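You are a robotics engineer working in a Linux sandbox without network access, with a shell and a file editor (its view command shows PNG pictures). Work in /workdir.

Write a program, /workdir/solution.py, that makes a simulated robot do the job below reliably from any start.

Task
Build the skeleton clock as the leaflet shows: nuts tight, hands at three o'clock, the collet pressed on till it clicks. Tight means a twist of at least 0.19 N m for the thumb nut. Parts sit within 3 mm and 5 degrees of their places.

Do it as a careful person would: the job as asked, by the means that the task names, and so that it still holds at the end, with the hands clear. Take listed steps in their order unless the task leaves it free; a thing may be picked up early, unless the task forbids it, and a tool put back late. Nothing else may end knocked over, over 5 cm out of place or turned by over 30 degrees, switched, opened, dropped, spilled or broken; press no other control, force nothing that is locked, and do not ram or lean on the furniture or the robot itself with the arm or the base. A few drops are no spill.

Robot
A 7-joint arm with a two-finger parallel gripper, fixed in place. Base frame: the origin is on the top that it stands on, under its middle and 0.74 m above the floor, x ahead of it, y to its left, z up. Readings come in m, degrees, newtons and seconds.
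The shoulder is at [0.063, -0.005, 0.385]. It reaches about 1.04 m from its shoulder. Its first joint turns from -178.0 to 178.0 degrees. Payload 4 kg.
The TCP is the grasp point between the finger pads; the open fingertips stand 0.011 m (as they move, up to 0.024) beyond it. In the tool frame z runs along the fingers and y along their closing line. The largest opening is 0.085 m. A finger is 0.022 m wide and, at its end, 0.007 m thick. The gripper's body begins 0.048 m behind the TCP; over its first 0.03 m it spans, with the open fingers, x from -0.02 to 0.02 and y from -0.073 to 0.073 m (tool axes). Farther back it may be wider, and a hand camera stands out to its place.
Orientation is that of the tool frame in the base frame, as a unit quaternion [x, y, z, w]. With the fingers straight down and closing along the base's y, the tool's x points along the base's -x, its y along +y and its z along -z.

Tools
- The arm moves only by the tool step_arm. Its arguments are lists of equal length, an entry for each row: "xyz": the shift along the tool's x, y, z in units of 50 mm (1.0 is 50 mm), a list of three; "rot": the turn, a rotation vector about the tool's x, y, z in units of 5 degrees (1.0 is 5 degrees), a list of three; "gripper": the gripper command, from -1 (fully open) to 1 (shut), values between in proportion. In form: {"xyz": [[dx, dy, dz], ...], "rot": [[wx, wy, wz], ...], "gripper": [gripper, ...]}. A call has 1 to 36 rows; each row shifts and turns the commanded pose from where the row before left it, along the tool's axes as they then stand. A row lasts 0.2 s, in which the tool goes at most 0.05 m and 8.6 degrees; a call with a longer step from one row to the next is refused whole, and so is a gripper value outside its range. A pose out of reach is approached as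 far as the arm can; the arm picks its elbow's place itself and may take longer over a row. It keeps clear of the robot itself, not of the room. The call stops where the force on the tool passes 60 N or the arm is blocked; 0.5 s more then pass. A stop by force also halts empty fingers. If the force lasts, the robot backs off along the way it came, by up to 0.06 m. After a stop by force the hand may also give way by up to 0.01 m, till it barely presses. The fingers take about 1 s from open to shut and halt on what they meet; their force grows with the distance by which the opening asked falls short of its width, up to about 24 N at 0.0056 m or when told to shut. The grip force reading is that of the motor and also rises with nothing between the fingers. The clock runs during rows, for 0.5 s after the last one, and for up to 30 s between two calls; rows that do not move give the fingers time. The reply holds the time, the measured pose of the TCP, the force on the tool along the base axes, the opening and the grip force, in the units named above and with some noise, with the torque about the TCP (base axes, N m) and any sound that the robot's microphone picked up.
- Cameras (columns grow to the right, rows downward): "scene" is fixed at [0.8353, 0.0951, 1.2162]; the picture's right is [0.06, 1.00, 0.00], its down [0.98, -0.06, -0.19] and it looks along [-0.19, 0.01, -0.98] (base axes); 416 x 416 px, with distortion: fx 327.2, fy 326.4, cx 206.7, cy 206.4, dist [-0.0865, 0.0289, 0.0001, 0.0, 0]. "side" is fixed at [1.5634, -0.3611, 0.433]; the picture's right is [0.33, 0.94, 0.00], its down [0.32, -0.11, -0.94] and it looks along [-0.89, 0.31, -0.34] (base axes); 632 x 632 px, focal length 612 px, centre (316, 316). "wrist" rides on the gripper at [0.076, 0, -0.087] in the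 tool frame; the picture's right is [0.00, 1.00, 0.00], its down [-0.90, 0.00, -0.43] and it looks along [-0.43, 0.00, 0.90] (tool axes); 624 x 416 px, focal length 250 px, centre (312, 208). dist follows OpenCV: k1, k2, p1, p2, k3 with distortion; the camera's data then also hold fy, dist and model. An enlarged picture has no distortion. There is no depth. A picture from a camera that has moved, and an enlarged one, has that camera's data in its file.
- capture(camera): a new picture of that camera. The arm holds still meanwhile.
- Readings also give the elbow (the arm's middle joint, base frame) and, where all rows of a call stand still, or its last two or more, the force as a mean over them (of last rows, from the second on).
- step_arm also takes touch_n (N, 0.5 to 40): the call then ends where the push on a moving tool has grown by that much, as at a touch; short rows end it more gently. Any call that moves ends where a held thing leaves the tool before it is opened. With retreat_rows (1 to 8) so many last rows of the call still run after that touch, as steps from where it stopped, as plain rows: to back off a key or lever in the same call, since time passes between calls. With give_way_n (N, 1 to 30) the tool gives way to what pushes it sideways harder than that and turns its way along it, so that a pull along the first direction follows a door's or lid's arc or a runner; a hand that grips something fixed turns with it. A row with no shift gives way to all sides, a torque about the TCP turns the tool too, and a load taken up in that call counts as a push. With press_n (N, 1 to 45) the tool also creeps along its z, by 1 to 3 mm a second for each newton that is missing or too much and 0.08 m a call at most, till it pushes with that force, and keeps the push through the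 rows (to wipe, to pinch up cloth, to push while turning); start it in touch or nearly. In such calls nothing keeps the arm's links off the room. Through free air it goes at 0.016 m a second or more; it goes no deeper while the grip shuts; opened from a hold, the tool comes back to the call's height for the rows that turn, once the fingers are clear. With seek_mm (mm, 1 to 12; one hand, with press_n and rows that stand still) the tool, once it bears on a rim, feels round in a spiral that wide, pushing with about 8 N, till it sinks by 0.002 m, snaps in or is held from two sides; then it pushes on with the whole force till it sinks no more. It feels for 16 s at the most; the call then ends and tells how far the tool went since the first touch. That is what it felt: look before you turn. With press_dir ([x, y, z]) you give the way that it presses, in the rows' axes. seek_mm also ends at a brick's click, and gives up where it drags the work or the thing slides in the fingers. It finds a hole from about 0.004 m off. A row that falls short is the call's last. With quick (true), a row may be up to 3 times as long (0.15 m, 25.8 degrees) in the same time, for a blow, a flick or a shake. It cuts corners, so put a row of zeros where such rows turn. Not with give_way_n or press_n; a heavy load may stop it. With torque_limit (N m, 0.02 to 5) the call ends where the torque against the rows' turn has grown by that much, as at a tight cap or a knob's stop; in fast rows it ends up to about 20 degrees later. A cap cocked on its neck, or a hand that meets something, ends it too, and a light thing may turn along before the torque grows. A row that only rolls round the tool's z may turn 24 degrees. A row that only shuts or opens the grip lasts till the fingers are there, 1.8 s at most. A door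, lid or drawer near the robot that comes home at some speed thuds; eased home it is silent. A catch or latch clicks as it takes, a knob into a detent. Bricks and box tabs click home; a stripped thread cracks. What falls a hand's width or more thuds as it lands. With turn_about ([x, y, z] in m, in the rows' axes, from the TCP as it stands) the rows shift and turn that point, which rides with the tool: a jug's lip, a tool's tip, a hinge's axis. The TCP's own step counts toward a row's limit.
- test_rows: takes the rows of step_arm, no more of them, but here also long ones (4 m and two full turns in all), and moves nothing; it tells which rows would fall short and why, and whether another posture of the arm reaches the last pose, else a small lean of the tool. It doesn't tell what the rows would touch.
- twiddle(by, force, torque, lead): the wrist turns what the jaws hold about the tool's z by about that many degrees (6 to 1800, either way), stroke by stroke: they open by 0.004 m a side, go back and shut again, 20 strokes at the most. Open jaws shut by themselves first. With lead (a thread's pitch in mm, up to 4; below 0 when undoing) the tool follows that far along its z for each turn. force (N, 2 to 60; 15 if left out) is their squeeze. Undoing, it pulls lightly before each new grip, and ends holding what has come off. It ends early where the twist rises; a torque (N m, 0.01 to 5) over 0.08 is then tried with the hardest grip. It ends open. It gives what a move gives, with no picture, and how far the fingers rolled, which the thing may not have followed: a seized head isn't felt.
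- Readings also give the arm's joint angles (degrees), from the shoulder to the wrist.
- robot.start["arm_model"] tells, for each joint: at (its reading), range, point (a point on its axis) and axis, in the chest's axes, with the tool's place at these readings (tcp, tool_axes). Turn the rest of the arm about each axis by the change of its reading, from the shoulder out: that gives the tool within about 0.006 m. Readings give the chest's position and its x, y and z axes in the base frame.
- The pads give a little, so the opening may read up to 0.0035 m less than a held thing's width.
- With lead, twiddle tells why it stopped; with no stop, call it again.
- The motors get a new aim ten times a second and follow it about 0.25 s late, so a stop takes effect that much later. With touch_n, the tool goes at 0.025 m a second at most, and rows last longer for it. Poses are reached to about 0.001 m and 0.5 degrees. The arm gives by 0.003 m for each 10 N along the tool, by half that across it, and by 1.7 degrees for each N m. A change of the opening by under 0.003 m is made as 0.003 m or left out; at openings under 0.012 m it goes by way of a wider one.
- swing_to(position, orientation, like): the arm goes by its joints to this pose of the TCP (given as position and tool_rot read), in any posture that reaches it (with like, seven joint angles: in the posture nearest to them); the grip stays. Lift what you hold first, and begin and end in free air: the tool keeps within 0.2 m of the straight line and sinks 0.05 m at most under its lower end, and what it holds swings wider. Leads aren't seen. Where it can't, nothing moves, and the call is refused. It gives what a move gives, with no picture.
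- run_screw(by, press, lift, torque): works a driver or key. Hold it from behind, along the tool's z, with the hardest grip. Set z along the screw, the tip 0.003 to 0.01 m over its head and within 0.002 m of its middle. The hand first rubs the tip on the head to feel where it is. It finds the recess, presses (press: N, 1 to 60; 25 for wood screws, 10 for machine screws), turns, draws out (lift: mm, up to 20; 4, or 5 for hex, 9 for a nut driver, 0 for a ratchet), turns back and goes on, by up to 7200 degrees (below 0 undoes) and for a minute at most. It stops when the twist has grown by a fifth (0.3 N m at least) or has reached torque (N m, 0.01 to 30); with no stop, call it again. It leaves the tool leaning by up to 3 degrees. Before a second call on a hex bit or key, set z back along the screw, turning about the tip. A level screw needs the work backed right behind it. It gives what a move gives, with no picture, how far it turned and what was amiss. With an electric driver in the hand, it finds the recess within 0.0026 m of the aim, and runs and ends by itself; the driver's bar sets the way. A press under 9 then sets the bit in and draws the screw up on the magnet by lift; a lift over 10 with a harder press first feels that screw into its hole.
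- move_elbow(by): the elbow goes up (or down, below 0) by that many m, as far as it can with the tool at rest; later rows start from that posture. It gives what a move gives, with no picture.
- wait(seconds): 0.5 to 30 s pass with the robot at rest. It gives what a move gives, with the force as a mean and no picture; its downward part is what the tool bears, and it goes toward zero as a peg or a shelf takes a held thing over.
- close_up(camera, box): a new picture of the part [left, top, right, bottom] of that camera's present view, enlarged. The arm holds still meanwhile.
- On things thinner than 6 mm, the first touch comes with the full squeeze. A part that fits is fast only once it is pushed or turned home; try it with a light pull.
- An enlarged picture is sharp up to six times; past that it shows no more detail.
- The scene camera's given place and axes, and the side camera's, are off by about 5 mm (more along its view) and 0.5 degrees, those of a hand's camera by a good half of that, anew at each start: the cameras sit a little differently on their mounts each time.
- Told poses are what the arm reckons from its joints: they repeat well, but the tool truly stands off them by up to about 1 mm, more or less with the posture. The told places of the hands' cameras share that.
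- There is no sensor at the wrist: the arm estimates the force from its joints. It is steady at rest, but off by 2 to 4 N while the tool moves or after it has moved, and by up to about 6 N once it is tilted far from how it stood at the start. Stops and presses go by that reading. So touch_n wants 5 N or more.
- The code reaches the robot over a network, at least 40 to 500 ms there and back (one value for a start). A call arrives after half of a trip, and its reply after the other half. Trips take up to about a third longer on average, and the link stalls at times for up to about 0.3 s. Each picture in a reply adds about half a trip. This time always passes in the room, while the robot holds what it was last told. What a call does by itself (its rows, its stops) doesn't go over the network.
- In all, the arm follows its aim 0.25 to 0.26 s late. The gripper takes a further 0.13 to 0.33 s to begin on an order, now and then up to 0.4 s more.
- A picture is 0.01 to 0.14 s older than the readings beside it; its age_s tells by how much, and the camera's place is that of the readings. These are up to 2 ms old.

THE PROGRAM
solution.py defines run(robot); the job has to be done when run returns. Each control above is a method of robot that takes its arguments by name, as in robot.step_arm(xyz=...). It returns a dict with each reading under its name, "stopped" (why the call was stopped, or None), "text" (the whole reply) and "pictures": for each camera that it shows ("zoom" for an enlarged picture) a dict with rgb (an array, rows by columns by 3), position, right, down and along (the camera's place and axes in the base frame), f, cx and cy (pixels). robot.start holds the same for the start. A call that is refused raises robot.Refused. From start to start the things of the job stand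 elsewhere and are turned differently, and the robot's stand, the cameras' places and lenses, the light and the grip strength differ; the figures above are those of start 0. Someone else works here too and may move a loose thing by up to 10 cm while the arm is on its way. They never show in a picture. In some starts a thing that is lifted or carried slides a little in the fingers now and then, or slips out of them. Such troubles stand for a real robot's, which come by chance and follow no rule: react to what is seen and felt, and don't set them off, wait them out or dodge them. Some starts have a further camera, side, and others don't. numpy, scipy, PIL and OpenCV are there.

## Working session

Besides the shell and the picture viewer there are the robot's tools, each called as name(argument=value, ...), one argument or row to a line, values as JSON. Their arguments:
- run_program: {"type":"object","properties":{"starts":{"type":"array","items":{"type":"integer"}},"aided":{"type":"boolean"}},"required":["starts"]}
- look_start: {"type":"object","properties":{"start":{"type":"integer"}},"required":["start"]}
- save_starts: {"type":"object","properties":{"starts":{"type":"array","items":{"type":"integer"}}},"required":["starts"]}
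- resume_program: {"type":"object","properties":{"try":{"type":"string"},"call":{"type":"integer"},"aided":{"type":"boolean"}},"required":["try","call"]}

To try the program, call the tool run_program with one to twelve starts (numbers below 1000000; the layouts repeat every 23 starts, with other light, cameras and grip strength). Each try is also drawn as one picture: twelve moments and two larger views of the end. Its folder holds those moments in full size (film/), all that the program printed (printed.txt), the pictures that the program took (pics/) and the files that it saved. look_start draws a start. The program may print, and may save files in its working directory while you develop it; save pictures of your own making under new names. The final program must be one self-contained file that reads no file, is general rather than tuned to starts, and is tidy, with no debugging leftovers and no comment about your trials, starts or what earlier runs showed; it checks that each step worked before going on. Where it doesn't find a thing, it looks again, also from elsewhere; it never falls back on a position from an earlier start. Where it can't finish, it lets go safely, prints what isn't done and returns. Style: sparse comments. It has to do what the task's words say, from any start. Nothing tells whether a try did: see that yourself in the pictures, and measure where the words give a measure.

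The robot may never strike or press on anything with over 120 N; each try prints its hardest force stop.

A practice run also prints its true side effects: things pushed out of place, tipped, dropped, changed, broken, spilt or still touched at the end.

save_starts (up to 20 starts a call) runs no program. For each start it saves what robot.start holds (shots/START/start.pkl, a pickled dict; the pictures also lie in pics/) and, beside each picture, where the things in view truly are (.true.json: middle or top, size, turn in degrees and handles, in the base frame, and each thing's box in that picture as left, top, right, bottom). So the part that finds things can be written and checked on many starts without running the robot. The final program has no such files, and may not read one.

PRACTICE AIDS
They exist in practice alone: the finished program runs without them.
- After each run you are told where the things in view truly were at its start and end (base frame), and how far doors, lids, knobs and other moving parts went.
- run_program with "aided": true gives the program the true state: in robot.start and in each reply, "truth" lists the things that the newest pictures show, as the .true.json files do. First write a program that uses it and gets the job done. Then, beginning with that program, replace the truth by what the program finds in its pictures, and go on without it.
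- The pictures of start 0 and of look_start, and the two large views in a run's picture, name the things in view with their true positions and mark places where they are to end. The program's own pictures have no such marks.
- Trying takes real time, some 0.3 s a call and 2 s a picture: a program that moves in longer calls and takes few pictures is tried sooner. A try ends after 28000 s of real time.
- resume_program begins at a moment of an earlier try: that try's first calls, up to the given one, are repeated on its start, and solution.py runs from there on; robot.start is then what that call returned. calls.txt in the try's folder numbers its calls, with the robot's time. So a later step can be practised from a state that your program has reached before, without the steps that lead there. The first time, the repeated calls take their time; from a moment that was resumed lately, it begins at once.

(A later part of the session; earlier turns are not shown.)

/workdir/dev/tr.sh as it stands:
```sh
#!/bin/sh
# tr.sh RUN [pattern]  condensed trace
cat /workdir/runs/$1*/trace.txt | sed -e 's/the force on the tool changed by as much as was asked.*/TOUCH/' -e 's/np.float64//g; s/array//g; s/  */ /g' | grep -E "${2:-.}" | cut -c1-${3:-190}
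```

```bash
cd /workdir; ls; ls runs | tail -20; wc -l src/*; cat dev/ev.sh; cat dev/build.sh
```

```text
dev
pics
runs
shots
solution.py
src
start0
tmp
025_start23
025_start24
025_start25
025_start29
025_start33
025_start36
025_start38
025_start41
026_start23
026_start24
026_start41
026_start47
027_start23
027_start24
027_start25
027_start36
027_start38
027_start41
027_start57
027_start58
  351 src/a_shapes.py
  434 src/b_vision.py
  218 src/c_arm.py
  247 src/d_plan.py
  344 src/e_bench.py
  290 src/f_job.py
    8 src/z_run.py
 1892 total
#!/bin/sh
# ev.sh RUN : events only
cd /workdir; dev/tr.sh $1 'STEP|SETBACK|SLID|UNSURE|ASIDE|\] confirm|SOUND|REFUSED|MISSING|LEFT|Error|seek_mm|swing_to|END' 400 | sed -E -e 's/ cpu [0-9]+$//' -e 's/^\[([0-9]+) [0-9]+s\]/\1/' -e 's/confirm [a-z ]+ OK.*/ok/' -e 's/ STEP//' -e "s/step_arm.*seek_mm.*\] w [0-9.]+ \[[^]]*\].*/SEEK/" -e 's/grasp .*ASIDE/ASIDE/' -e 's/discover.*MISSING/MISSING/' -e 's/SETBACK (the )?/!/' | cut -c1-${2:-80} | tr '\n' ';' | sed -E -e 's/;[0-9]+ ok;/ ok;/g' -e 's/([0-9]+ ASIDE;)[0-9]+ ASIDE;/\1/g' -e 's/[0-9]+ ([a-z]{3})[a-z ]* ok;/\1 /g'; echo
#!/bin/sh
# build.sh '{"state":...}'  -> development build;  build.sh final -> plain build
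cd /workdir; cat src/[a-z]_*.py > solution.py
if [ "$1" != final ]; then cat dev/tail.py >> solution.py; echo "${1:-{\}}" > dev/opt.json; fi
python3 -c "import ast;ast.parse(open('solution.py').read())"; wc -l solution.py
```

```bash
cd /workdir; cat src/a_shapes.py
```

```text
"""Builds the skeleton clock. Lengths are in mm, angles in degrees, poses are 4x4 matrices."""
from collections import Counter, namedtuple
from contextlib import suppress
from functools import cached_property, lru_cache, partial
from itertools import dropwhile, product
from operator import itemgetter

import cv2
import numpy as np
from scipy.spatial.transform import Rotation

cv2.setNumThreads(1)
inv, norm = np.linalg.inv, np.linalg.norm
UP = np.array([0.0, 0.0, 1.0])


# ---------------------------------------------------------------- poses

def at(x=0.0, y=0.0, z=0.0):
    T = np.eye(4)
    T[:3, 3] = x, y, z
    return T


def frame(R, p=(0, 0, 0)):
    T = at(*p)
    T[:3, :3] = R
    return T


def hinge(i, j, angle):
    T, c, s = np.eye(4), np.cos(np.radians(angle)), np.sin(np.radians(angle))
    T[i, i], T[i, j], T[j, i], T[j, j] = c, -s, s, c
    return T


def rx(angle):
    return hinge(1, 2, angle)


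def ry(angle):
    return hinge(2, 0, angle)


def rz(angle):
    return hinge(0, 1, angle)


def rotor(vector):
    return frame(Rotation.from_rotvec(vector, degrees=True).as_matrix())


def rotvec(T):
    return Rotation.from_matrix(T[:3, :3]).as_rotvec(degrees=True)


def carry(T, points):
    return np.asarray(points) @ T[:3, :3].T + T[:3, 3]


def wrap(angle, period=360):
    return (angle + period / 2) % period - period / 2


def bearing(v):
    return np.degrees(np.arctan2(v[1], v[0]))


def lean(T):
    return np.degrees(np.arccos(np.clip(T[2, 2], -1, 1)))


def yaw(T):
    return bearing((T[0, 0] + T[1, 1], T[1, 0] - T[0, 1]))


def levelled(T):
    return at(*T[:3, 3]) @ rz(yaw(T))


def midway(A, B):
    return at(*(B[:3, 3] - A[:3, 3]) / 2) @ A @ rotor(rotvec(inv(A) @ B) / 2)


def flat(v):
    return norm(np.asarray(v)[..., :2], axis=-1)


def spaced(a, b, gap, least=1):
    n = max(least, round(norm(np.subtract(b, a)) / gap))
    return a + np.outer((np.arange(n) + 0.5) / n, np.subtract(b, a))


def circle(n):
    angles = (np.arange(n) + 0.5) * 2 * np.pi / n
    return np.c_[np.cos(angles), np.sin(angles), np.zeros(n)]


# ---------------------------------------------------------------- shapes

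class Shape:
    """A body of turned and extruded pieces: its edges, its bulk and points on its skin.

    grain is the size of a pixel at which it is searched for, tint weighs log(r, g, b) so that
    its tinted pieces stand out, and period is the turn about z after which it looks the same.
    Plain steel has no tint; gloss is the share of it that may mirror the colours around.
    """
    SKIN = 0.12

    def __init__(self, grain, tint, period=360, pitch=1.4, gloss=0.2):
        self.grain, self.tint, self.period, self.pitch, self.gloss = grain, tint, period, pitch, gloss
        self.edges, self.walls, self.cloud = np.zeros((0, 8)), np.zeros((0, 5)), np.zeros((0, 4))
        self.tubes, self.blocks = np.zeros((0, 6)), []

    def add_edges(self, points, tangents, pixels=(0, 99)):
        """pixels is the range of pixel sizes at which these edges show."""
        rows = np.c_[points, np.broadcast_to(tangents, points.shape), np.tile(pixels, (len(points), 1))]
        self.edges = np.r_[self.edges, rows]

    def add_skin(self, points, tinted):
        self.cloud = np.r_[self.cloud, np.c_[points, np.full(len(points), tinted)]]

    def lathe(self, profile, centre=(0, 0), bore=0.0, tinted=True, teeth=0.0):
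        """Adds a turned piece; the profile lists (r, z) from its foot round the outside to its top."""
        e, widest = self.SKIN, max(r for r, z in profile)
        for r, z in profile:
            if r:
                ring = circle(max(12, round(2 * np.pi * r / self.pitch)))
                self.add_edges(ring * r + (*centre, z), np.cross(UP, ring), (teeth * (r == widest), r / 2.5))
        for (r0, z0), (r1, z1) in zip(profile, profile[1:]):
            for r, z in np.r_[[(r1, z1)], spaced((r0, z0), (r1, z1), self.pitch)]:
                self.add_skin(circle(max(4, round(6 * r / self.pitch))) * r + (*centre, z), tinted)
            if z1 - z0 > 1:
                self.tubes = np.r_[self.tubes, [(*centre, bore and bore + e, min(r0, r1) - e, z0 + e, z1 - e)]]
                if not teeth:
                    heights = spaced((r0, z0), (r1, z1), self.pitch, least=3)
                    self.walls = np.r_[self.walls, [(*centre, z, r, (r1 - r0) / (z1 - z0)) for r, z in heights]]
        return self

    def block(self, outline, z0, z1):
        """Adds the bulk of a convex outline that runs anticlockwise."""
        sides = np.roll(outline, -1, 0) - outline
        out = np.c_[sides[:, 1], -sides[:, 0]] / norm(sides, axis=1)[:, None]
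        normals = np.r_[np.c_[out, np.zeros(len(out))], [UP, -UP]]
        self.blocks.append((normals, np.r_[(out * outline).sum(1), z1, -z0] - self.SKIN))
        return normals[:-2, :2], (out * outline).sum(1)

    def slab(self, outline, z0, z1, tinted=True, seams=()):
        outline = np.array(outline, float)
        normals, offsets = self.block(outline, z0, z1)
        gap = self.pitch
        for i, (a, b) in enumerate(zip(outline, np.roll(outline, -1, 0))):
            for z in (z0, z1):
                self.add_skin(np.r_[[(*a, z)], spaced((*a, z), (*b, z), gap)], tinted)
                if i not in seams:
                    self.add_edges(spaced((*a, z), (*b, z), self.pitch), (*(b - a) / norm(b - a), 0))
        grid = np.mgrid[tuple(slice(a, b, gap) for a, b in zip(outline.min(0), outline.max(0)))].reshape(2, -1).T
        grid = grid[(grid @ normals.T < offsets).all(1)]
        self.add_skin(np.c_[grid, np.full(len(grid), z1)], tinted)
        return self

    def bar(self, a, b, half, z0, z1, tinted=True, seams=(1, 3)):
        a, b = np.array(a, float), np.array(b, float)
        side = np.array([b[1] - a[1], a[0] - b[0]]) * half / norm(b - a)
        return self.slab([a + side, b + side, b - side, a - side], z0, z1, tinted, seams)

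    def finish(self):
        """Drops the edges that are buried where two pieces join."""
        P, e = self.edges[:, :3], 3 * self.SKIN
        x, y, inner, outer, z0, z1 = self.tubes.T
        r = np.hypot(P[:, :1] - x, P[:, 1:2] - y)
        level = (P[:, 2:] > z0 - e) & (P[:, 2:] < z1 + e)
        joined = (level & (r > inner + e) & (r < outer - e) & (r > 0.8 * outer)).any(1)
        for normals, offsets in self.blocks:
            slack = P @ normals.T - offsets
            joined |= (slack[:, :-2] < -e).all(1) & (slack[:, -2:] < e).all(1) & ~self.in_bore(r, level)
        self.edges = self.edges[~joined]
        low, high = self.cloud[:, :3].min(0), self.cloud[:, :3].max(0)
        self.middle, self.painted = (low + high) / 2, self.cloud[self.cloud[:, 3] >= bool(self.tint), :3]
        self.radius = norm(self.cloud[:, :3] - self.middle, axis=1).max()
        return self

    def in_bore(self, r, level):
        return (level & (self.tubes[:, 2] > 0) & (r < self.tubes[:, 2] + 1.2)).any(1)

    def outline(self, eye, pixel):
        """The points and tangents of the edges and silhouettes that show from eye at that pixel size."""
        stride = max(1, round(1.6 * pixel / self.pitch))
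        walls = self.walls[self.walls[:, 3] > 2.5 * pixel][::stride]
        edges = self.edges[(self.edges[:, 6] <= pixel) & (pixel < self.edges[:, 7])][::stride]
        x, y, z, r, slope = walls.T
        cosine = (r + slope * (eye[2] - z)) / np.hypot(eye[0] - x, eye[1] - y)
        spread, toward = np.arccos(np.clip(cosine, -1, 1)), np.arctan2(eye[1] - y, eye[0] - x)
        keep = np.tile(np.abs(cosine) < 0.97, 2)
        angle = np.r_[toward + spread, toward - spread][keep]
        x, y, z, r, slope = np.tile(walls, (2, 1))[keep].T
        rim = np.c_[x + r * np.cos(angle), y + r * np.sin(angle), z]
        along = np.cross(np.c_[np.cos(angle), np.sin(angle), -slope], rim - eye)
        points = np.r_[edges[:, :3], rim]
        tangents = np.r_[edges[:, 3:6], along / norm(along, axis=1)[:, None]]
        shown = ~self.hides(points, eye, pixel)
        return points[shown], tangents[shown]

    def hides(self, P, eye, pixel=0.0):
        D = eye - P + 1e-9
        x, y, inner, outer, z0, z1 = self.tubes[self.tubes[:, 3] > 2 * pixel].T
        qx, qy, dx, dy = P[:, :1] - x, P[:, 1:2] - y, D[:, :1], D[:, 1:2]
        a, b, c = dx * dx + dy * dy, qx * dx + qy * dy, qx * qx + qy * qy
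        root = np.sqrt(np.maximum(b * b - a * (c - outer ** 2), 0))
        t0, t1 = (z0 - P[:, 2:]) / D[:, 2:], (z1 - P[:, 2:]) / D[:, 2:]
        lo = np.maximum(np.maximum(np.minimum(t0, t1), 0), (-b - root) / a)
        hi = np.minimum(np.minimum(np.maximum(t0, t1), 1), (-b + root) / a)
        hidden = ((lo < hi) & (np.maximum((a * lo + 2 * b) * lo, (a * hi + 2 * b) * hi) + c > inner ** 2)).any(1)
        for normals, offsets in self.blocks:
            rate = normals @ D.T + 1e-12
            t = (offsets[:, None] - normals @ P.T) / rate
            hidden |= np.where(rate < 0, t, 0).max(0, initial=0) < np.where(rate > 0, t, 1).min(0, initial=1)
        return hidden


# ---------------------------------------------------------------- the kit

BRASS, BLUE, GREY = (1.0, 0, -1.0), (-1.0, 0, 1.0), (2.0, -4.0, 2.0)
DARK, WHITE = (-0.55,) * 3, (0.8,) * 3
STUDS = [(-58, 90), (58, 90), (-58, -80), (58, -80)]
CENTRE, BARREL, THIRD, ESCAPE, ANCHOR, POST = (0, 0), (0, -44), (23.8, 30.6), (0, 54.8), (0, 90), (0, 140)
SLATE_TOP, PLATE_TOP, TRAY_TOP, PLATE_REST = 16.0, 68.0, 9.0, 21.0
GEAR_PERIOD = 72


def sleeve(r, height, mouth=3.1, bevel=0.6):
    return [(mouth, 0), (r - bevel, 0), (r, bevel), (r, height - bevel), (r - bevel, height), (mouth, height)]


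def washer(inner, outer, z0, z1):
    return [(inner, z0), (outer, z0), (outer, z1), (inner, z1)]


def slate_shape():
    s = Shape(7.0, DARK, pitch=2.5)
    right = [(75.5, -99.2), (75.5, 113), (33.4, 167.8), (20.6, 172.6)]
    s.slab(right + [(-x, y) for x, y in right[::-1]], 0, 15.1)
    for spot in STUDS:
        s.lathe([(2.8, 16), (2.8, 67.5)], spot, tinted=False)
        s.lathe([(2.95, 67.5), (2.95, 78), (2, 79)], spot, tinted=False)
    for spot, top in ((CENTRE, 108), (BARREL, 77), (THIRD, 71), (ESCAPE, 71), (ANCHOR, 71), (POST, 68)):
        s.lathe([(1.95, 16), (1.95, top - 1.7), (1, top)], spot, tinted=False)
    return s.lathe([(7.3, 16), (7.3, 34), (0, 34)], POST, tinted=False).finish()


def gear_shape(inner, outer, z, tint, drum=False):
    s = Shape(1.2, tint, GEAR_PERIOD).lathe(sleeve(6, 47), bore=2.3, tinted=False)
    s.lathe(washer(inner, outer + 0.7, z, z + 3), bore=inner, teeth=0.7)
    for angle in range(0, 360, GEAR_PERIOD):
        s.bar(*carry(rz(angle), [(6, 0, 0), (inner, 0, 0)])[:, :2], 1.8, z, z + 3)
    if drum:
        s.lathe(washer(0, 26.8, 1.3, 13.3))
    return s.finish()


def escape_shape():
    s = gear_shape(14.6, 20, 30.5, None)
    tooth = [(16, 19.5), (23, 19.6), (30, 22), (34, 19.5)]
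    for angle in range(0, 360, 18):
        corners = [carry(rz(angle + a), (r, 0, 33.8)) for a, r in tooth]
        for a, b in zip(corners, corners[1:]):
            s.add_edges(spaced(a, b, s.pitch), (b - a) / norm(b - a), (0, 0.7))
    return s


def anchor_shape():
    s = Shape(1.2, BLUE).lathe(sleeve(6, 47), bore=2.3, tinted=False)
    for side in (-1, 1):
        s.bar((side * 5, -2), (side * 22.7, -8.8), 2.35, 30.5, 33.5)
        s.bar((side * 22.7, -6.8), (side * 22.4, -21.6), 2.3, 30.5, 33.5, seams=(3,))
    return s.finish()


def hand_shape(root, wide, half, tip):
    s = Shape(1.2, BLUE).lathe(sleeve(7, 10), bore=2.3).bar((0, 6.5), (0, root + 2), 1.8, 0, 1.5)
    return s.slab([(0, root), (half, wide), (0, tip), (-half, wide)], 0, 1.5).finish()


def ring_shape():
    s = Shape(3.3, WHITE, pitch=2.0).lathe(washer(50.7, 69, 7.4, 10.5), bore=50.7)
    s.lathe(sleeve(9, 10.2), bore=2.3, tinted=False).lathe(sleeve(7.5, 10.2), BARREL, 2.3, tinted=False)
    for a, b in (((8.5, 0), (50.7, 0)), ((-8.5, 0), (-50.7, 0)), ((0, -8.5), (0, -37))):
        s.bar(a, b, 3, 7.5, 9.5, tinted=False)
    return s.finish()


def plate_shape():
    s = Shape(3.3, BRASS, pitch=2.0)
    for spot in STUDS:
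        s.lathe(washer(4.1, 9, 0, 4), spot, 3.4)
    for spot in (CENTRE, BARREL, THIRD, ESCAPE, ANCHOR):
        s.lathe(washer(2.8, 8.5, 0, 4), spot, 2.6)
    a, b, c, d = STUDS
    for ends in ((a, b), (c, d), (a, c), (b, d)):
        s.bar(*ends, 5.6, 0, 4)
    return s.bar((0, -80), ANCHOR, 6, 0, 4).bar((0, 30.6), (58, 30.6), 6, 0, 4).finish()


def pillar_shape():
    half = [(4.2, 0), (7.9, 0), (7.9, 5.1), (6.4, 5.3), (6.4, 19.8), (7.9, 24)]
    return Shape(1.0, BRASS, period=0).lathe(half + [(r, 48 - z) for r, z in half[-2::-1]], bore=3.35).finish()


def nut_shape():
    profile = [(4.1, 0), (6.7, 0), *washer(6.7, 12.4, 3, 11.1), (6.1, 11.7), (4.1, 11.7)]
    return Shape(1.0, BRASS, period=0).lathe(profile, bore=3.1).finish()


def bell_shape():
    s = Shape(1.0, None, period=0, gloss=0.65)
    s.lathe([(24, 0), (25.7, 0.5), (25.2, 5), (23, 10.5), (19, 15), (12.5, 18.5), (7, 20)])
    angles = np.radians(np.linspace(2, 74, 44))
    r, z = 25.7 * np.cos(angles) ** 0.87, 20.5 * np.sin(angles) ** 0.87
    s.edges, s.walls = s.edges[s.edges[:, 2] < 1], np.c_[0 * r, 0 * r, z, r, np.gradient(r, z)]
    return s.lathe([(7, 20), (7, 27.4), (6.35, 28), (3.25, 28)], bore=2.3).finish()


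def collet_shape():
    return Shape(0.8, BRASS, period=0, pitch=1.0).lathe([(3.1, 0), (6.9, 0), (6.9, 8.2), (6.2, 11.3), (0, 12.2)]).finish()


def tray_shape():
    s = Shape(8.0, GREY, period=180, pitch=4.0)
    return s.slab([(137, -160), (137, 160), (-137, 160), (-137, -160)], 0, TRAY_TOP).finish()


def leaflet_shape():
    s = Shape(12.0, WHITE, pitch=9.0)
    corners = carry(rx(60), [(-214, 0, 0), (214, 0, 0), (214, 304, 0), (-214, 304, 0)])
    for a, b in zip(corners, np.roll(corners, -1, 0)):
        s.add_edges(spaced(a, b, s.pitch), (b - a) / norm(b - a))
    for start in np.linspace(corners[0], corners[3], 36):
        s.add_skin(np.linspace(start, start + (428, 0, 0), 50), True)
    return s.finish()


SHAPES = {
    'slate': slate_shape(), 'leaflet': leaflet_shape(), 'tray': tray_shape(),
    'plate': plate_shape(), 'ring': ring_shape(),
    'barrel': gear_shape(29.5, 35, 13.8, BRASS, drum=True), 'copper gear': gear_shape(24.5, 30, 20.5, BRASS),
    'brass gear': gear_shape(19.5, 25, 25.5, BRASS), 'escape gear': escape_shape(),
    'anchor': anchor_shape(), 'bell': bell_shape(),
    'hour hand': hand_shape(20.9, 27, 6.5, 38), 'minute hand': hand_shape(42.8, 48.9, 3.9, 60),
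    'pillar': pillar_shape(), 'nut': nut_shape(), 'collet': collet_shape(),
    'peg': Shape(0.6, None, period=0, pitch=0.7).lathe([(1.9, 0), (1.9, 12.5), (1, 14)]).finish(),
}
```

```bash
cd /workdir; cat src/b_vision.py
```

```text
# ---------------------------------------------------------------- seeing

class Picture:
    """A picture with its camera; blockers are the (shape, pose) pairs known to stand in view."""

    def __init__(self, rgb, f, centre, T, blockers=()):
        self.rgb, self.f, self.centre, self.T, self.blockers = rgb, f, np.array(centre, float), T, list(blockers)
        self.sizes, self.tints, self.claimed = {}, {}, np.zeros(rgb.shape[:2], bool)

    @classmethod
    def taken(cls, shot):
        u, _, v = np.linalg.svd(np.array([shot['right'], shot['down'], shot['along']]).T)
        T = frame(u @ v, 1000 * np.array(shot['position']))
        return cls(shot['rgb'], shot['f'], (shot['cx'] - 0.5, shot['cy'] - 0.5), T)

    def project(self, points):
        q = (np.asarray(points) - self.T[:3, 3]) @ self.T[:3, :3]
        return q[..., :2] / np.maximum(q[..., 2:], 1) * self.f + self.centre

    def depth(self, points):
        return (np.asarray(points) - self.T[:3, 3]) @ self.T[:3, 2]

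    def meet(self, uv, height):
        """Where a pixel's ray comes down to that height."""
        ray = self.T[:3, :3] @ (*(uv - self.centre) / self.f, 1)
        return self.T[:3, 3] + ray * (height - self.T[2, 3]) / min(ray[2], -0.05)

    def value(self, image, points):
        uv = self.project(points)
        u, v = np.round(uv * self.shows(uv)[:, None]).astype(int).T
        return image[v, u] * self.shows(uv)

    def copy(self):
        return Picture(self.rgb, self.f, self.centre, self.T, self.blockers)

    def shows(self, uv, rim=3):
        return ((uv >= rim) & (uv < np.array(self.rgb.shape[1::-1]) - rim - 1)).all(-1)

    def scaled(self, point, grain):
        """The picture shrunk so that a pixel is about grain wide at point."""
        k = min(0, round(3 * np.log2(max(self.depth(point), 30) / self.f / grain)))
        if k not in self.sizes:
            scale = 2 ** (k / 3)
            rgb = cv2.resize(self.rgb, None, fx=scale, fy=scale, interpolation=cv2.INTER_AREA)
            self.sizes[k] = Picture(rgb, self.f * scale, (self.centre + 0.5) * scale - 0.5, self.T)
            self.sizes[k].blank(self.claimed)
        self.sizes[k].T, self.sizes[k].blockers = self.T, self.blockers
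        return self.sizes[k]

    def blank(self, mask):
        if mask.any():
            self.claimed |= cv2.resize(np.uint8(mask), self.rgb.shape[1::-1], interpolation=cv2.INTER_NEAREST) > 0
            for view in self.sizes.values():
                view.blank(self.claimed)

    def claim(self, shape, T):
        """Takes the pixels of a thing that is found out of later searches."""
        view = self.scaled(carry(T, shape.middle), shape.pitch * 0.7)
        self.blank(cv2.dilate(view.stencil(carry(T, shape.cloud[:, :3])), np.ones((5, 5) if shape.pitch < 3 else (2, 2), np.uint8)))

    def claim_hull(self, points):
        hull = cv2.convexHull(np.int32(np.clip(self.project(points), -9999, 9999)))
        self.blank(cv2.fillConvexPoly(np.zeros(self.claimed.shape, np.uint8), hull, 1))

    @cached_property
    def tone(self):
        """Colours with the shadows lifted and the hues weighed up."""
        tone = cv2.GaussianBlur(16 * np.sqrt(self.rgb + np.float32(10)), (0, 0), 0.8)
        return (1.22 * tone - 0.64 * tone.mean(2, keepdims=True)).astype(np.float32)

    @cached_property
    def green(self):
        """The pixels of the table's green, lit or in shadow."""
        level = np.log(cv2.GaussianBlur(self.rgb, (3, 3), 0.6) + np.float32(8))
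        return (level @ np.float32(GREY) < -0.4) & (level[..., 1] > level[..., 0] - 0.03)

    @cached_property
    def coloured(self):
        return np.float32(self.green | (self.tinted(BRASS) > 0.5))

    @property
    def gradients(self):
        return cv2.Sobel(self.tone, -1, 1, 0, scale=1 / 8), cv2.Sobel(self.tone, -1, 0, 1, scale=1 / 8)

    @cached_property
    def field(self):
        """The doubled direction of the edge at each pixel, of length 1 where it is plain."""
        gx, gy = self.gradients
        xx, yy, xy = (gx * gx).sum(2), (gy * gy).sum(2), (gx * gy).sum(2)
        return cv2.GaussianBlur(np.dstack([xx - yy, 2 * xy]) / (xx + yy + 4)[..., None], (0, 0), 0.9)

    def tinted(self, tint):
        if tint not in self.tints:
            level = np.log(self.rgb + np.float32(8)) @ np.float32(tint)
            usual = np.median(level[::4, ::4][~self.claimed[::4, ::4]] if not self.claimed[::4, ::4].all() else level)
            hued = tint in (BRASS, BLUE)
            self.tints[tint] = np.clip((level - np.clip(usual, -0.2, 0.2) - 0.2) / 0.45, 0, 1) if hued else level - usual
        return self.tints[tint]

    def outline(self, shape, T):
        """The shape's visible edge points, with their pixels and their normals in the picture."""
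        eye = self.T[:3, 3]
        points, tangents = shape.outline(carry(inv(T), eye), self.depth(T[:3, 3]) / self.f)
        points = carry(T, points)
        uv = self.project(points)
        step = self.project(points + 0.1 * tangents @ T[:3, :3].T) - uv
        length = norm(step, axis=1)
        keep = self.shows(uv) & (length * self.depth(points) > 0.025 * self.f)
        for other, where in self.blockers:
            if other is not shape or norm(where[:3, 3] - T[:3, 3]) > shape.radius:
                keep[keep] = ~other.hides(carry(inv(where), points[keep]), carry(inv(where), eye))
        return points[keep], uv[keep], step[keep, ::-1] * (-1, 1) / length[keep, None]

    def nearest_edges(self, uv, normals, spread):
        """For each point, the distance along its normal to the likeliest edge, and a weight."""
        reach = np.arange(-int(3 * spread) - 3, int(3 * spread) + 4)
        line = uv[:, None] + reach[:, None] * normals[:, None]
        aside = normals[:, None, ::-1] * (1, -1)
        profile = sum(cv2.remap(self.tone, np.float32(line + k * aside), None, cv2.INTER_LINEAR,
                                borderMode=cv2.BORDER_REPLICATE) for k in (-1.5, 0, 1.5)) / 3
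        slope = norm(profile[:, 2:] - profile[:, :-2], axis=2) / 2
        a, b, c = slope[:, :-2], slope[:, 1:-1], slope[:, 2:]
        peak = (b >= a) & (b > c)
        offset = reach[2:-2] + peak * 0.5 * (a - c) / np.minimum(a - 2 * b + c, -1e-6)
        weight = peak * b * b / (b * b + 4) * np.exp(-0.5 * (offset / spread) ** 2)
        best = np.arange(len(uv)), weight.argmax(1)
        return offset[best], weight[best]

    def stencil(self, points, corner=(0, 0), size=None):
        """The pixels that these skin points cover, in a window of the picture."""
        mask = np.zeros(size or self.rgb.shape[:2], np.uint8)
        u, v = np.round(self.project(points) - corner).astype(int).T
        inside = (u >= 0) & (v >= 0) & (u < mask.shape[1]) & (v < mask.shape[0])
        mask[v[inside], u[inside]] = 1
        return cv2.morphologyEx(mask, cv2.MORPH_CLOSE, np.ones((3, 3), np.uint8))


def window(image, corner, size):
    (u, v), (h, w) = corner, size
    part = np.zeros((h, w, *image.shape[2:]), image.dtype)
    seen = image[max(v, 0):max(v + h, 0), max(u, 0):max(u + w, 0)]
    part[max(-v, 0):max(-v, 0) + seen.shape[0], max(-u, 0):max(-u, 0) + seen.shape[1]] = seen
    return part


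def likeness(view, shape, T, slide):
    """How well the picture shows the shape at T, for each shift of up to slide pixels."""
    points, uv, normals = view.outline(shape, T)
    if len(points) < 12:
        return np.zeros((2 * slide + 1, 2 * slide + 1))
    corner = np.floor(uv.min(0)).astype(int) - 5
    size = tuple(np.ceil(uv.max(0) - corner).astype(int)[::-1] + 6)
    area = corner - slide, np.add(size, 2 * slide)
    pattern = np.zeros((*size, 2), np.float32)
    u, v = np.round(uv - corner).astype(int).T
    pattern[v, u] = np.c_[normals[:, 0] ** 2 - normals[:, 1] ** 2, 2 * normals.prod(1)]
    pattern /= max(pattern.any(2).sum(), 25)
    free = ~window(view.claimed, *area)
    edges = cv2.matchTemplate(window(view.field, *area) * free[..., None], pattern, cv2.TM_CCORR)
    inside = view.stencil(carry(T, shape.painted), corner, size)
    if shape.tint is None:
        colour = cv2.matchTemplate(window(view.coloured, *area), np.float32(inside / max(inside.sum(), 1)), cv2.TM_CCORR)
        return 1.3 * edges - np.maximum(colour - shape.gloss, 0)
    halo = cv2.dilate(inside, np.ones((11, 11), np.uint8)) - cv2.dilate(inside, np.ones((3, 3), np.uint8))
    pattern = np.float32(inside / max(inside.sum(), 1) - halo / max(halo.sum(), 1))
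    contrast = cv2.matchTemplate(window(view.tinted(shape.tint), *area) * free, pattern, cv2.TM_CCORR)
    return 0.9 * edges + 0.5 * np.clip(contrast, -1, 1)


def search(picture, shape, poses, reach, coarse=1.0):
    """Slides each pose up to reach across the table; gives (score, pose), best first."""
    found = []
    for T in poses:
        middle = carry(T, shape.middle)
        view = picture.scaled(middle, shape.grain * coarse)
        slide = int(reach * view.f / max(view.depth(middle), 30)) + 1
        scores = likeness(view, shape, T, slide)
        v, u = np.unravel_index(scores.argmax(), scores.shape)
        moved = view.meet(view.project(middle) + (u - slide, v - slide), middle[2])
        found.append((float(scores[v, u]), at(*moved - middle) @ T))
    return sorted(found, key=lambda pair: -pair[0])


def rate(pictures, shape, T, pixel=None):
    views = [picture.scaled(carry(T, shape.middle), pixel or shape.grain * 0.5) for picture in pictures]
    return float(np.mean([likeness(view, shape, T, 0).max() for view in views]))


def freedom(shifts, turns, T=np.eye(4)):
    """The motions that a fit may make, by their likely sizes along and about the axes of T."""
    return np.kron(np.eye(2), T[:3, :3]) * np.r_[shifts, np.radians(turns)]


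FLAT = freedom((10, 10, 0.01), (0.001, 0.001, 8))
UPRIGHT = freedom((10, 10, 6), (0.05, 0.05, 8))
TIPPED = freedom((10, 10, 0.01), (15, 15, 15))
LOOSE = freedom((10, 10, 8), (15, 15, 15))


def fit(pictures, shape, T, free, first=None, last=0.25, mount=None):
    """Draws the shape's edges onto those in the pictures, at pixel sizes from first down to last.
    With mount, the freedom of the camera on its mount, the pictures' cameras are corrected too."""
    first = first or shape.grain
    last = min(first, max(last, min(picture.depth(T[:3, 3]) / picture.f for picture in pictures)))
    basis = np.zeros((12, 12))
    basis[:6, :6], basis[6:, 6:] = free, 0 if mount is None else mount
    total = np.zeros(12)
    for pixel in np.geomspace(first, last, 1 + int(np.ceil(np.log2(first / last) - 0.2))):
        for spread in (2.0, 1.3, 1.0):
            middle = carry(T, shape.middle)
            H, b = np.eye(12), -total
            for picture in pictures:
                view = picture.scaled(middle, pixel)
                points, uv, normals = view.outline(shape, T)
                if len(points):
                    offset, weight = view.nearest_edges(uv, normals, spread)
                    R, eye = view.T[:3, :3], view.T[:3, 3]
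                    g = np.c_[normals * view.f, -(normals * (uv - view.centre)).sum(1)] @ R.T / view.depth(points)[:, None]
                    J = np.c_[g, np.cross(points - middle, g), -g @ R, -np.cross(points - eye, g) @ R] @ basis
                    weight = weight / (3 * spread ** 2)
                    H, b = H + J.T @ (J * weight[:, None]), b + J.T @ (weight * offset)
            x = np.linalg.solve(H, b)
            total, step = total + x, basis @ x
            T = at(*middle + step[:3]) @ rotor(np.degrees(step[3:6])) @ at(*-middle) @ T
            if mount is not None:
                for picture in pictures:
                    picture.T = picture.T @ at(*step[6:9]) @ rotor(np.degrees(step[9:]))
    return T


def spins(shape, coarse):
    step = np.degrees(2.5 * shape.grain * coarse / shape.radius)
    return np.arange(0, shape.period, step) if shape.period else [0]


def standing(shape, spot, coarse=1.0):
    """Upright poses at every turn that looks different, with the middle over spot."""
    return [at(*spot) @ rz(a) @ at(*-shape.middle * (1, 1, 0)) for a in spins(shape, coarse)]


@lru_cache(maxsize=None)
def low_attitudes(shape):
    poses = []
    for tilt in range(15, 181, 15):
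        for spin in spins(shape, 4.5 if shape.period == GEAR_PERIOD else 1.8):
            T = ry(tilt) @ rz(spin) @ at(*-shape.middle)
            T = at(z=-carry(T, shape.cloud[::3, :3])[:, 2].min()) @ T
            count = max(1, round(24 * np.sin(np.radians(tilt))))
            poses += [rz(a) @ T @ rz(-a * (shape.period < 360)) for a in np.arange(count) * 360 / count]
    heights = np.array([carry(T, shape.middle)[2] for T in poses])
    return np.array(poses)[heights < max(0.55 * shape.radius, heights.min() + 8)]


def fallen_near(picture, shape, spot, reach):
    """The few likeliest poses of a thing that has fallen over near spot."""
    rough, poses = [], []
    for _, T in search(picture, shape, at(*spot) @ low_attitudes(shape), reach, 1.4):
        if len(rough) < 6 and all(T[:3, 2] @ other[:3, 2] < 0.93 for other in rough):
            rough.append(T)
    for T in rough:
        T = fit([picture], shape, T, TIPPED, 1.6 * shape.grain, 0.8 * shape.grain)
        if shape.period == GEAR_PERIOD:
            T = max((T @ rz(a) for a in range(0, GEAR_PERIOD, 4)), key=partial(rate, [picture], shape))
        poses.append(fit([picture], shape, T, TIPPED, 0.6 * shape.grain, 0.5))
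    return poses


def stitched(tiles):
    """One picture from enlarged parts of a fixed camera's view."""
    corners = np.array([np.round(-tile.centre) for tile in tiles]).astype(int)
    size = corners.max(0) - corners.min(0) + tiles[0].rgb.shape[1::-1]
    whole = Picture(np.zeros((size[1], size[0], 3), np.uint8), tiles[0].f, -corners.min(0), tiles[0].T)
    for tile in tiles:
        k = tile.f / whole.f
        back = np.c_[k * np.eye(2), tile.centre - k * whole.centre]
        cv2.warpAffine(tile.rgb, back, tuple(size), whole.rgb, cv2.INTER_LINEAR | cv2.WARP_INVERSE_MAP,
                       cv2.BORDER_TRANSPARENT)
    return whole


def promising(picture, shape, spot, reach):
    """Whether there is anything of the shape's colour around spot that is not yet accounted for."""
    view = picture.scaled(spot, shape.grain)
    if view.depth(spot) < 30:
        return False
    half = int((reach + 3) * view.f / view.depth(spot)) + 1
    area = np.round(view.project(spot + shape.middle[2] * UP)).astype(int) - half, (2 * half, 2 * half)
    if shape.tint is None:
        marks = norm(window(view.field, *area), axis=2) > 0.5
    else:
        marks = window(view.tinted(shape.tint), *area) > (0.8 if shape.tint in (BRASS, BLUE) else 0.3)
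    return (marks & ~window(view.claimed, *area)).sum() > 30


def plain(name):
    """The score from which a thing of this kind counts as seen."""
    return 0.6 if SHAPES[name].tint else 0.33


def credit(pictures, name, T):
    """The rating of a find, less what speaks against it: having fallen over, or brass where steel should be."""
    shape = SHAPES[name]
    score = rate(pictures, shape, T) - (0.15 if name == 'bell' else 0.04) * (lean(T) > 7)
    if shape.tint is None:
        skin = carry(T, shape.cloud[::9, :3])
        score -= 0.8 * np.mean([picture.value(picture.tinted(BRASS), skin).mean() for picture in pictures])
    return score


def likeliest(picture, name, spot, reach, fallen):
    """The score and the pose of what is most like that kind of thing near spot."""
    shape, spot, rated = SHAPES[name], np.array(spot), [(0, None)]
    if not promising(picture, shape, spot, reach):
        return rated[0]
    poses = standing(shape, spot)
    if name == 'leaflet':
        ray = (picture.T[:3, 3] - spot) / norm(picture.T[:3, 3] - spot)
        poses = [T for T in poses if (T @ rx(60))[:3, 2] @ ray > 0.25]
    poses = [fit([picture], shape, T, FLAT, shape.grain, shape.grain / 3)
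             for score, T in search(picture, shape, poses, reach + 2)[:2] if score > 0.5 * plain(name)]
    if fallen and shape.radius < 50:
        poses += fallen_near(picture, shape, spot, reach + 2)
    for T in poses:
        in_view = picture.shows(picture.project(carry(T, shape.cloud[::9, :3]))).mean()
        rated.append((credit([picture], name, T) * in_view - 0.1 * (shape.tint is None and lean(T) > 7), T))
    return max(rated, key=itemgetter(0))


def grid_cells(picture, names, centre, radius):
    """Where to look for upright things within radius of centre: (name, spot, reach, weight)."""
    grid = at(centre[0], centre[1], 7) @ rz(bearing(picture.T[:2, 0]))
    for name in sorted(set(names)):
        reach = int(np.clip(35 * SHAPES[name].grain, 35, 160))
        count = (radius + reach - 1) // (2 * reach)
        for x, y in 2 * reach * (np.indices((2 * count + 1,) * 2).reshape(2, -1).T - count):
            if np.hypot(x, y) < radius + reach:
                yield name, tuple(carry(grid, (x, y, 0))), reach, 1.0


def busy_spots(picture, centre, radius):
    """The unclaimed patches that are richest in corners: (spot, how rich against the richest)."""
    view = picture.scaled(centre, 1.3)
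    gx, gy = view.gradients
    counted = ~view.claimed & ~cv2.erode(np.uint8(view.green), np.ones((5, 5), np.uint8)).astype(bool)
    xx, yy, xy = (cv2.GaussianBlur(a.sum(2) * counted, (0, 0), 2) for a in (gx * gx, gy * gy, gx * gy))
    corners = np.sqrt(np.maximum((xx + yy) / 2 - np.hypot((xx - yy) / 2, xy), 0))
    busy, peaks = cv2.GaussianBlur(corners * ~view.claimed, (0, 0), 7), []
    while len(peaks) < 6 and busy.max() > 1:
        v, u = np.unravel_index(busy.argmax(), busy.shape)
        spot = view.meet(np.array([u, v]), 22) - 15 * UP
        if flat(spot - centre) < radius:
            peaks.append((spot, busy[v, u]))
        cv2.circle(busy, (int(u), int(v)), 20, 0, -1)
    return [(spot, richness / peaks[0][1]) for spot, richness in peaks]


def busy_cells(picture, names, centre, radius):
    """Where to look for things however they lie."""
    for (spot, richness), name in product(busy_spots(picture, centre, radius), sorted(set(names))):
        yield name, tuple(spot), 24, richness ** (0.2 if SHAPES[name].tint else 1)


def discover(picture, names, cells, surplus, fallen=False):
    """Finds things of these kinds in the cells, the plainest first: (score, name, pose)."""
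    def evidence(cell):
        return (cells[cell][0] * cell[3] - plain(cell[0]) - surplus) * np.sqrt(SHAPES[cell[0]].radius)

    cells, names, found = {cell: likeliest(picture, *cell[:3], fallen) for cell in cells}, list(names), []
    while cells and evidence(max(cells, key=evidence)) > 0:
        name = max(cells, key=evidence)[0]
        score, T = cells[max(cells, key=evidence)]
        found.append((score, name, T))
        names.remove(name)
        picture.claim(SHAPES[name], T)
        for cell, (_, other) in list(cells.items()):
            if cell[0] not in names:
                del cells[cell]
            elif other is not None and flat(other[:, 3] - T[:, 3]) < SHAPES[name].radius + SHAPES[cell[0]].radius + 30:
                cells[cell] = likeliest(picture, *cell[:3], fallen)
    return found


def upright_near(picture, shape, spot, reach):
    coarse = min(1, 2.5 / shape.grain)
    T = search(picture, shape, standing(shape, spot, coarse), reach, coarse)[0][1]
    return fit([picture], shape, T, FLAT, shape.grain * coarse, 0.5)


def triangulate(pictures, shape, T):
    """The pose near T on which views from several sides agree."""
    middle = carry(T, shape.middle)
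    A, b = 0.01 * np.eye(3), 0.01 * middle
    for picture in pictures:
        eye = picture.T[:3, 3]
        ray = carry(search(picture, shape, [T], 14, 0.7)[0][1], shape.middle) - eye
        across = np.eye(3) - np.outer(ray, ray) / (ray @ ray)
        A, b = A + across, b + across @ eye
    T = fit(pictures, shape, at(*np.linalg.solve(A, b) - middle) @ T, LOOSE, 0.7 * shape.grain)
    if lean(T) < np.degrees(1.3 / shape.radius) + 1:
        T = fit(pictures, shape, levelled(T), UPRIGHT, 0.5)
    return T


def register(pictures, shape, guess, mount):
    """The pose of a large flat thing in views from several sides, and the correction to the camera's seat."""
    def attempt(T):
        views = [picture.copy() for picture in pictures]
        T = fit(views, shape, T, FLAT, 2.5, 1.2)
        T = fit(views, shape, T, freedom((10, 10, 0.4), (0.03, 0.03, 5)), 3.0, mount=mount)
        return rate(views, shape, T, 0.7), T, inv(pictures[0].T) @ views[0].T

    turns = [guess @ rz(a) for a in (-2, 0, 2)]
    starts = [guess] + [search(picture, shape, turns, 50, 0.3)[0][1] for picture in pictures]
    best = max(map(attempt, starts), key=itemgetter(0))
    return max(best, *(attempt(at(*shift) @ best[1]) for shift in 5 * circle(6)), key=itemgetter(0))[1:]


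def table_mask(picture, slate):
    """The pixels of the table's own colour, and those within its outline."""
    view = picture.scaled(slate[:3, 3], 5)
    colour = np.log(view.rgb + np.float32(8))
    hue = colour - colour.mean(2, keepdims=True)
    uv = view.project(carry(slate, circle(60) * (100, 165, 0) + (0, 36, 0)))
    u, v = np.round(uv[view.shows(uv)]).astype(int).T
    alike = np.uint8(norm(hue - np.median(hue[v, u], axis=0), axis=2) < 0.09)
    alike = cv2.morphologyEx(alike, cv2.MORPH_OPEN, np.ones((5, 5), np.uint8))
    _, labels, stats, _ = cv2.connectedComponentsWithStats(cv2.dilate(alike, np.ones((9, 9), np.uint8)))
    within, areas = np.ones_like(alike), np.r_[0, stats[1:, cv2.CC_STAT_AREA]]
    if len(stats) > 1:
        hull = cv2.convexHull(cv2.findNonZero(np.uint8(areas[labels] > areas.max() / 25)))
        within = cv2.fillConvexPoly(0 * alike, hull, 1)
    return [cv2.resize(mask, picture.rgb.shape[1::-1], interpolation=cv2.INTER_NEAREST) > 0 for mask in (alike & within, within)]
```

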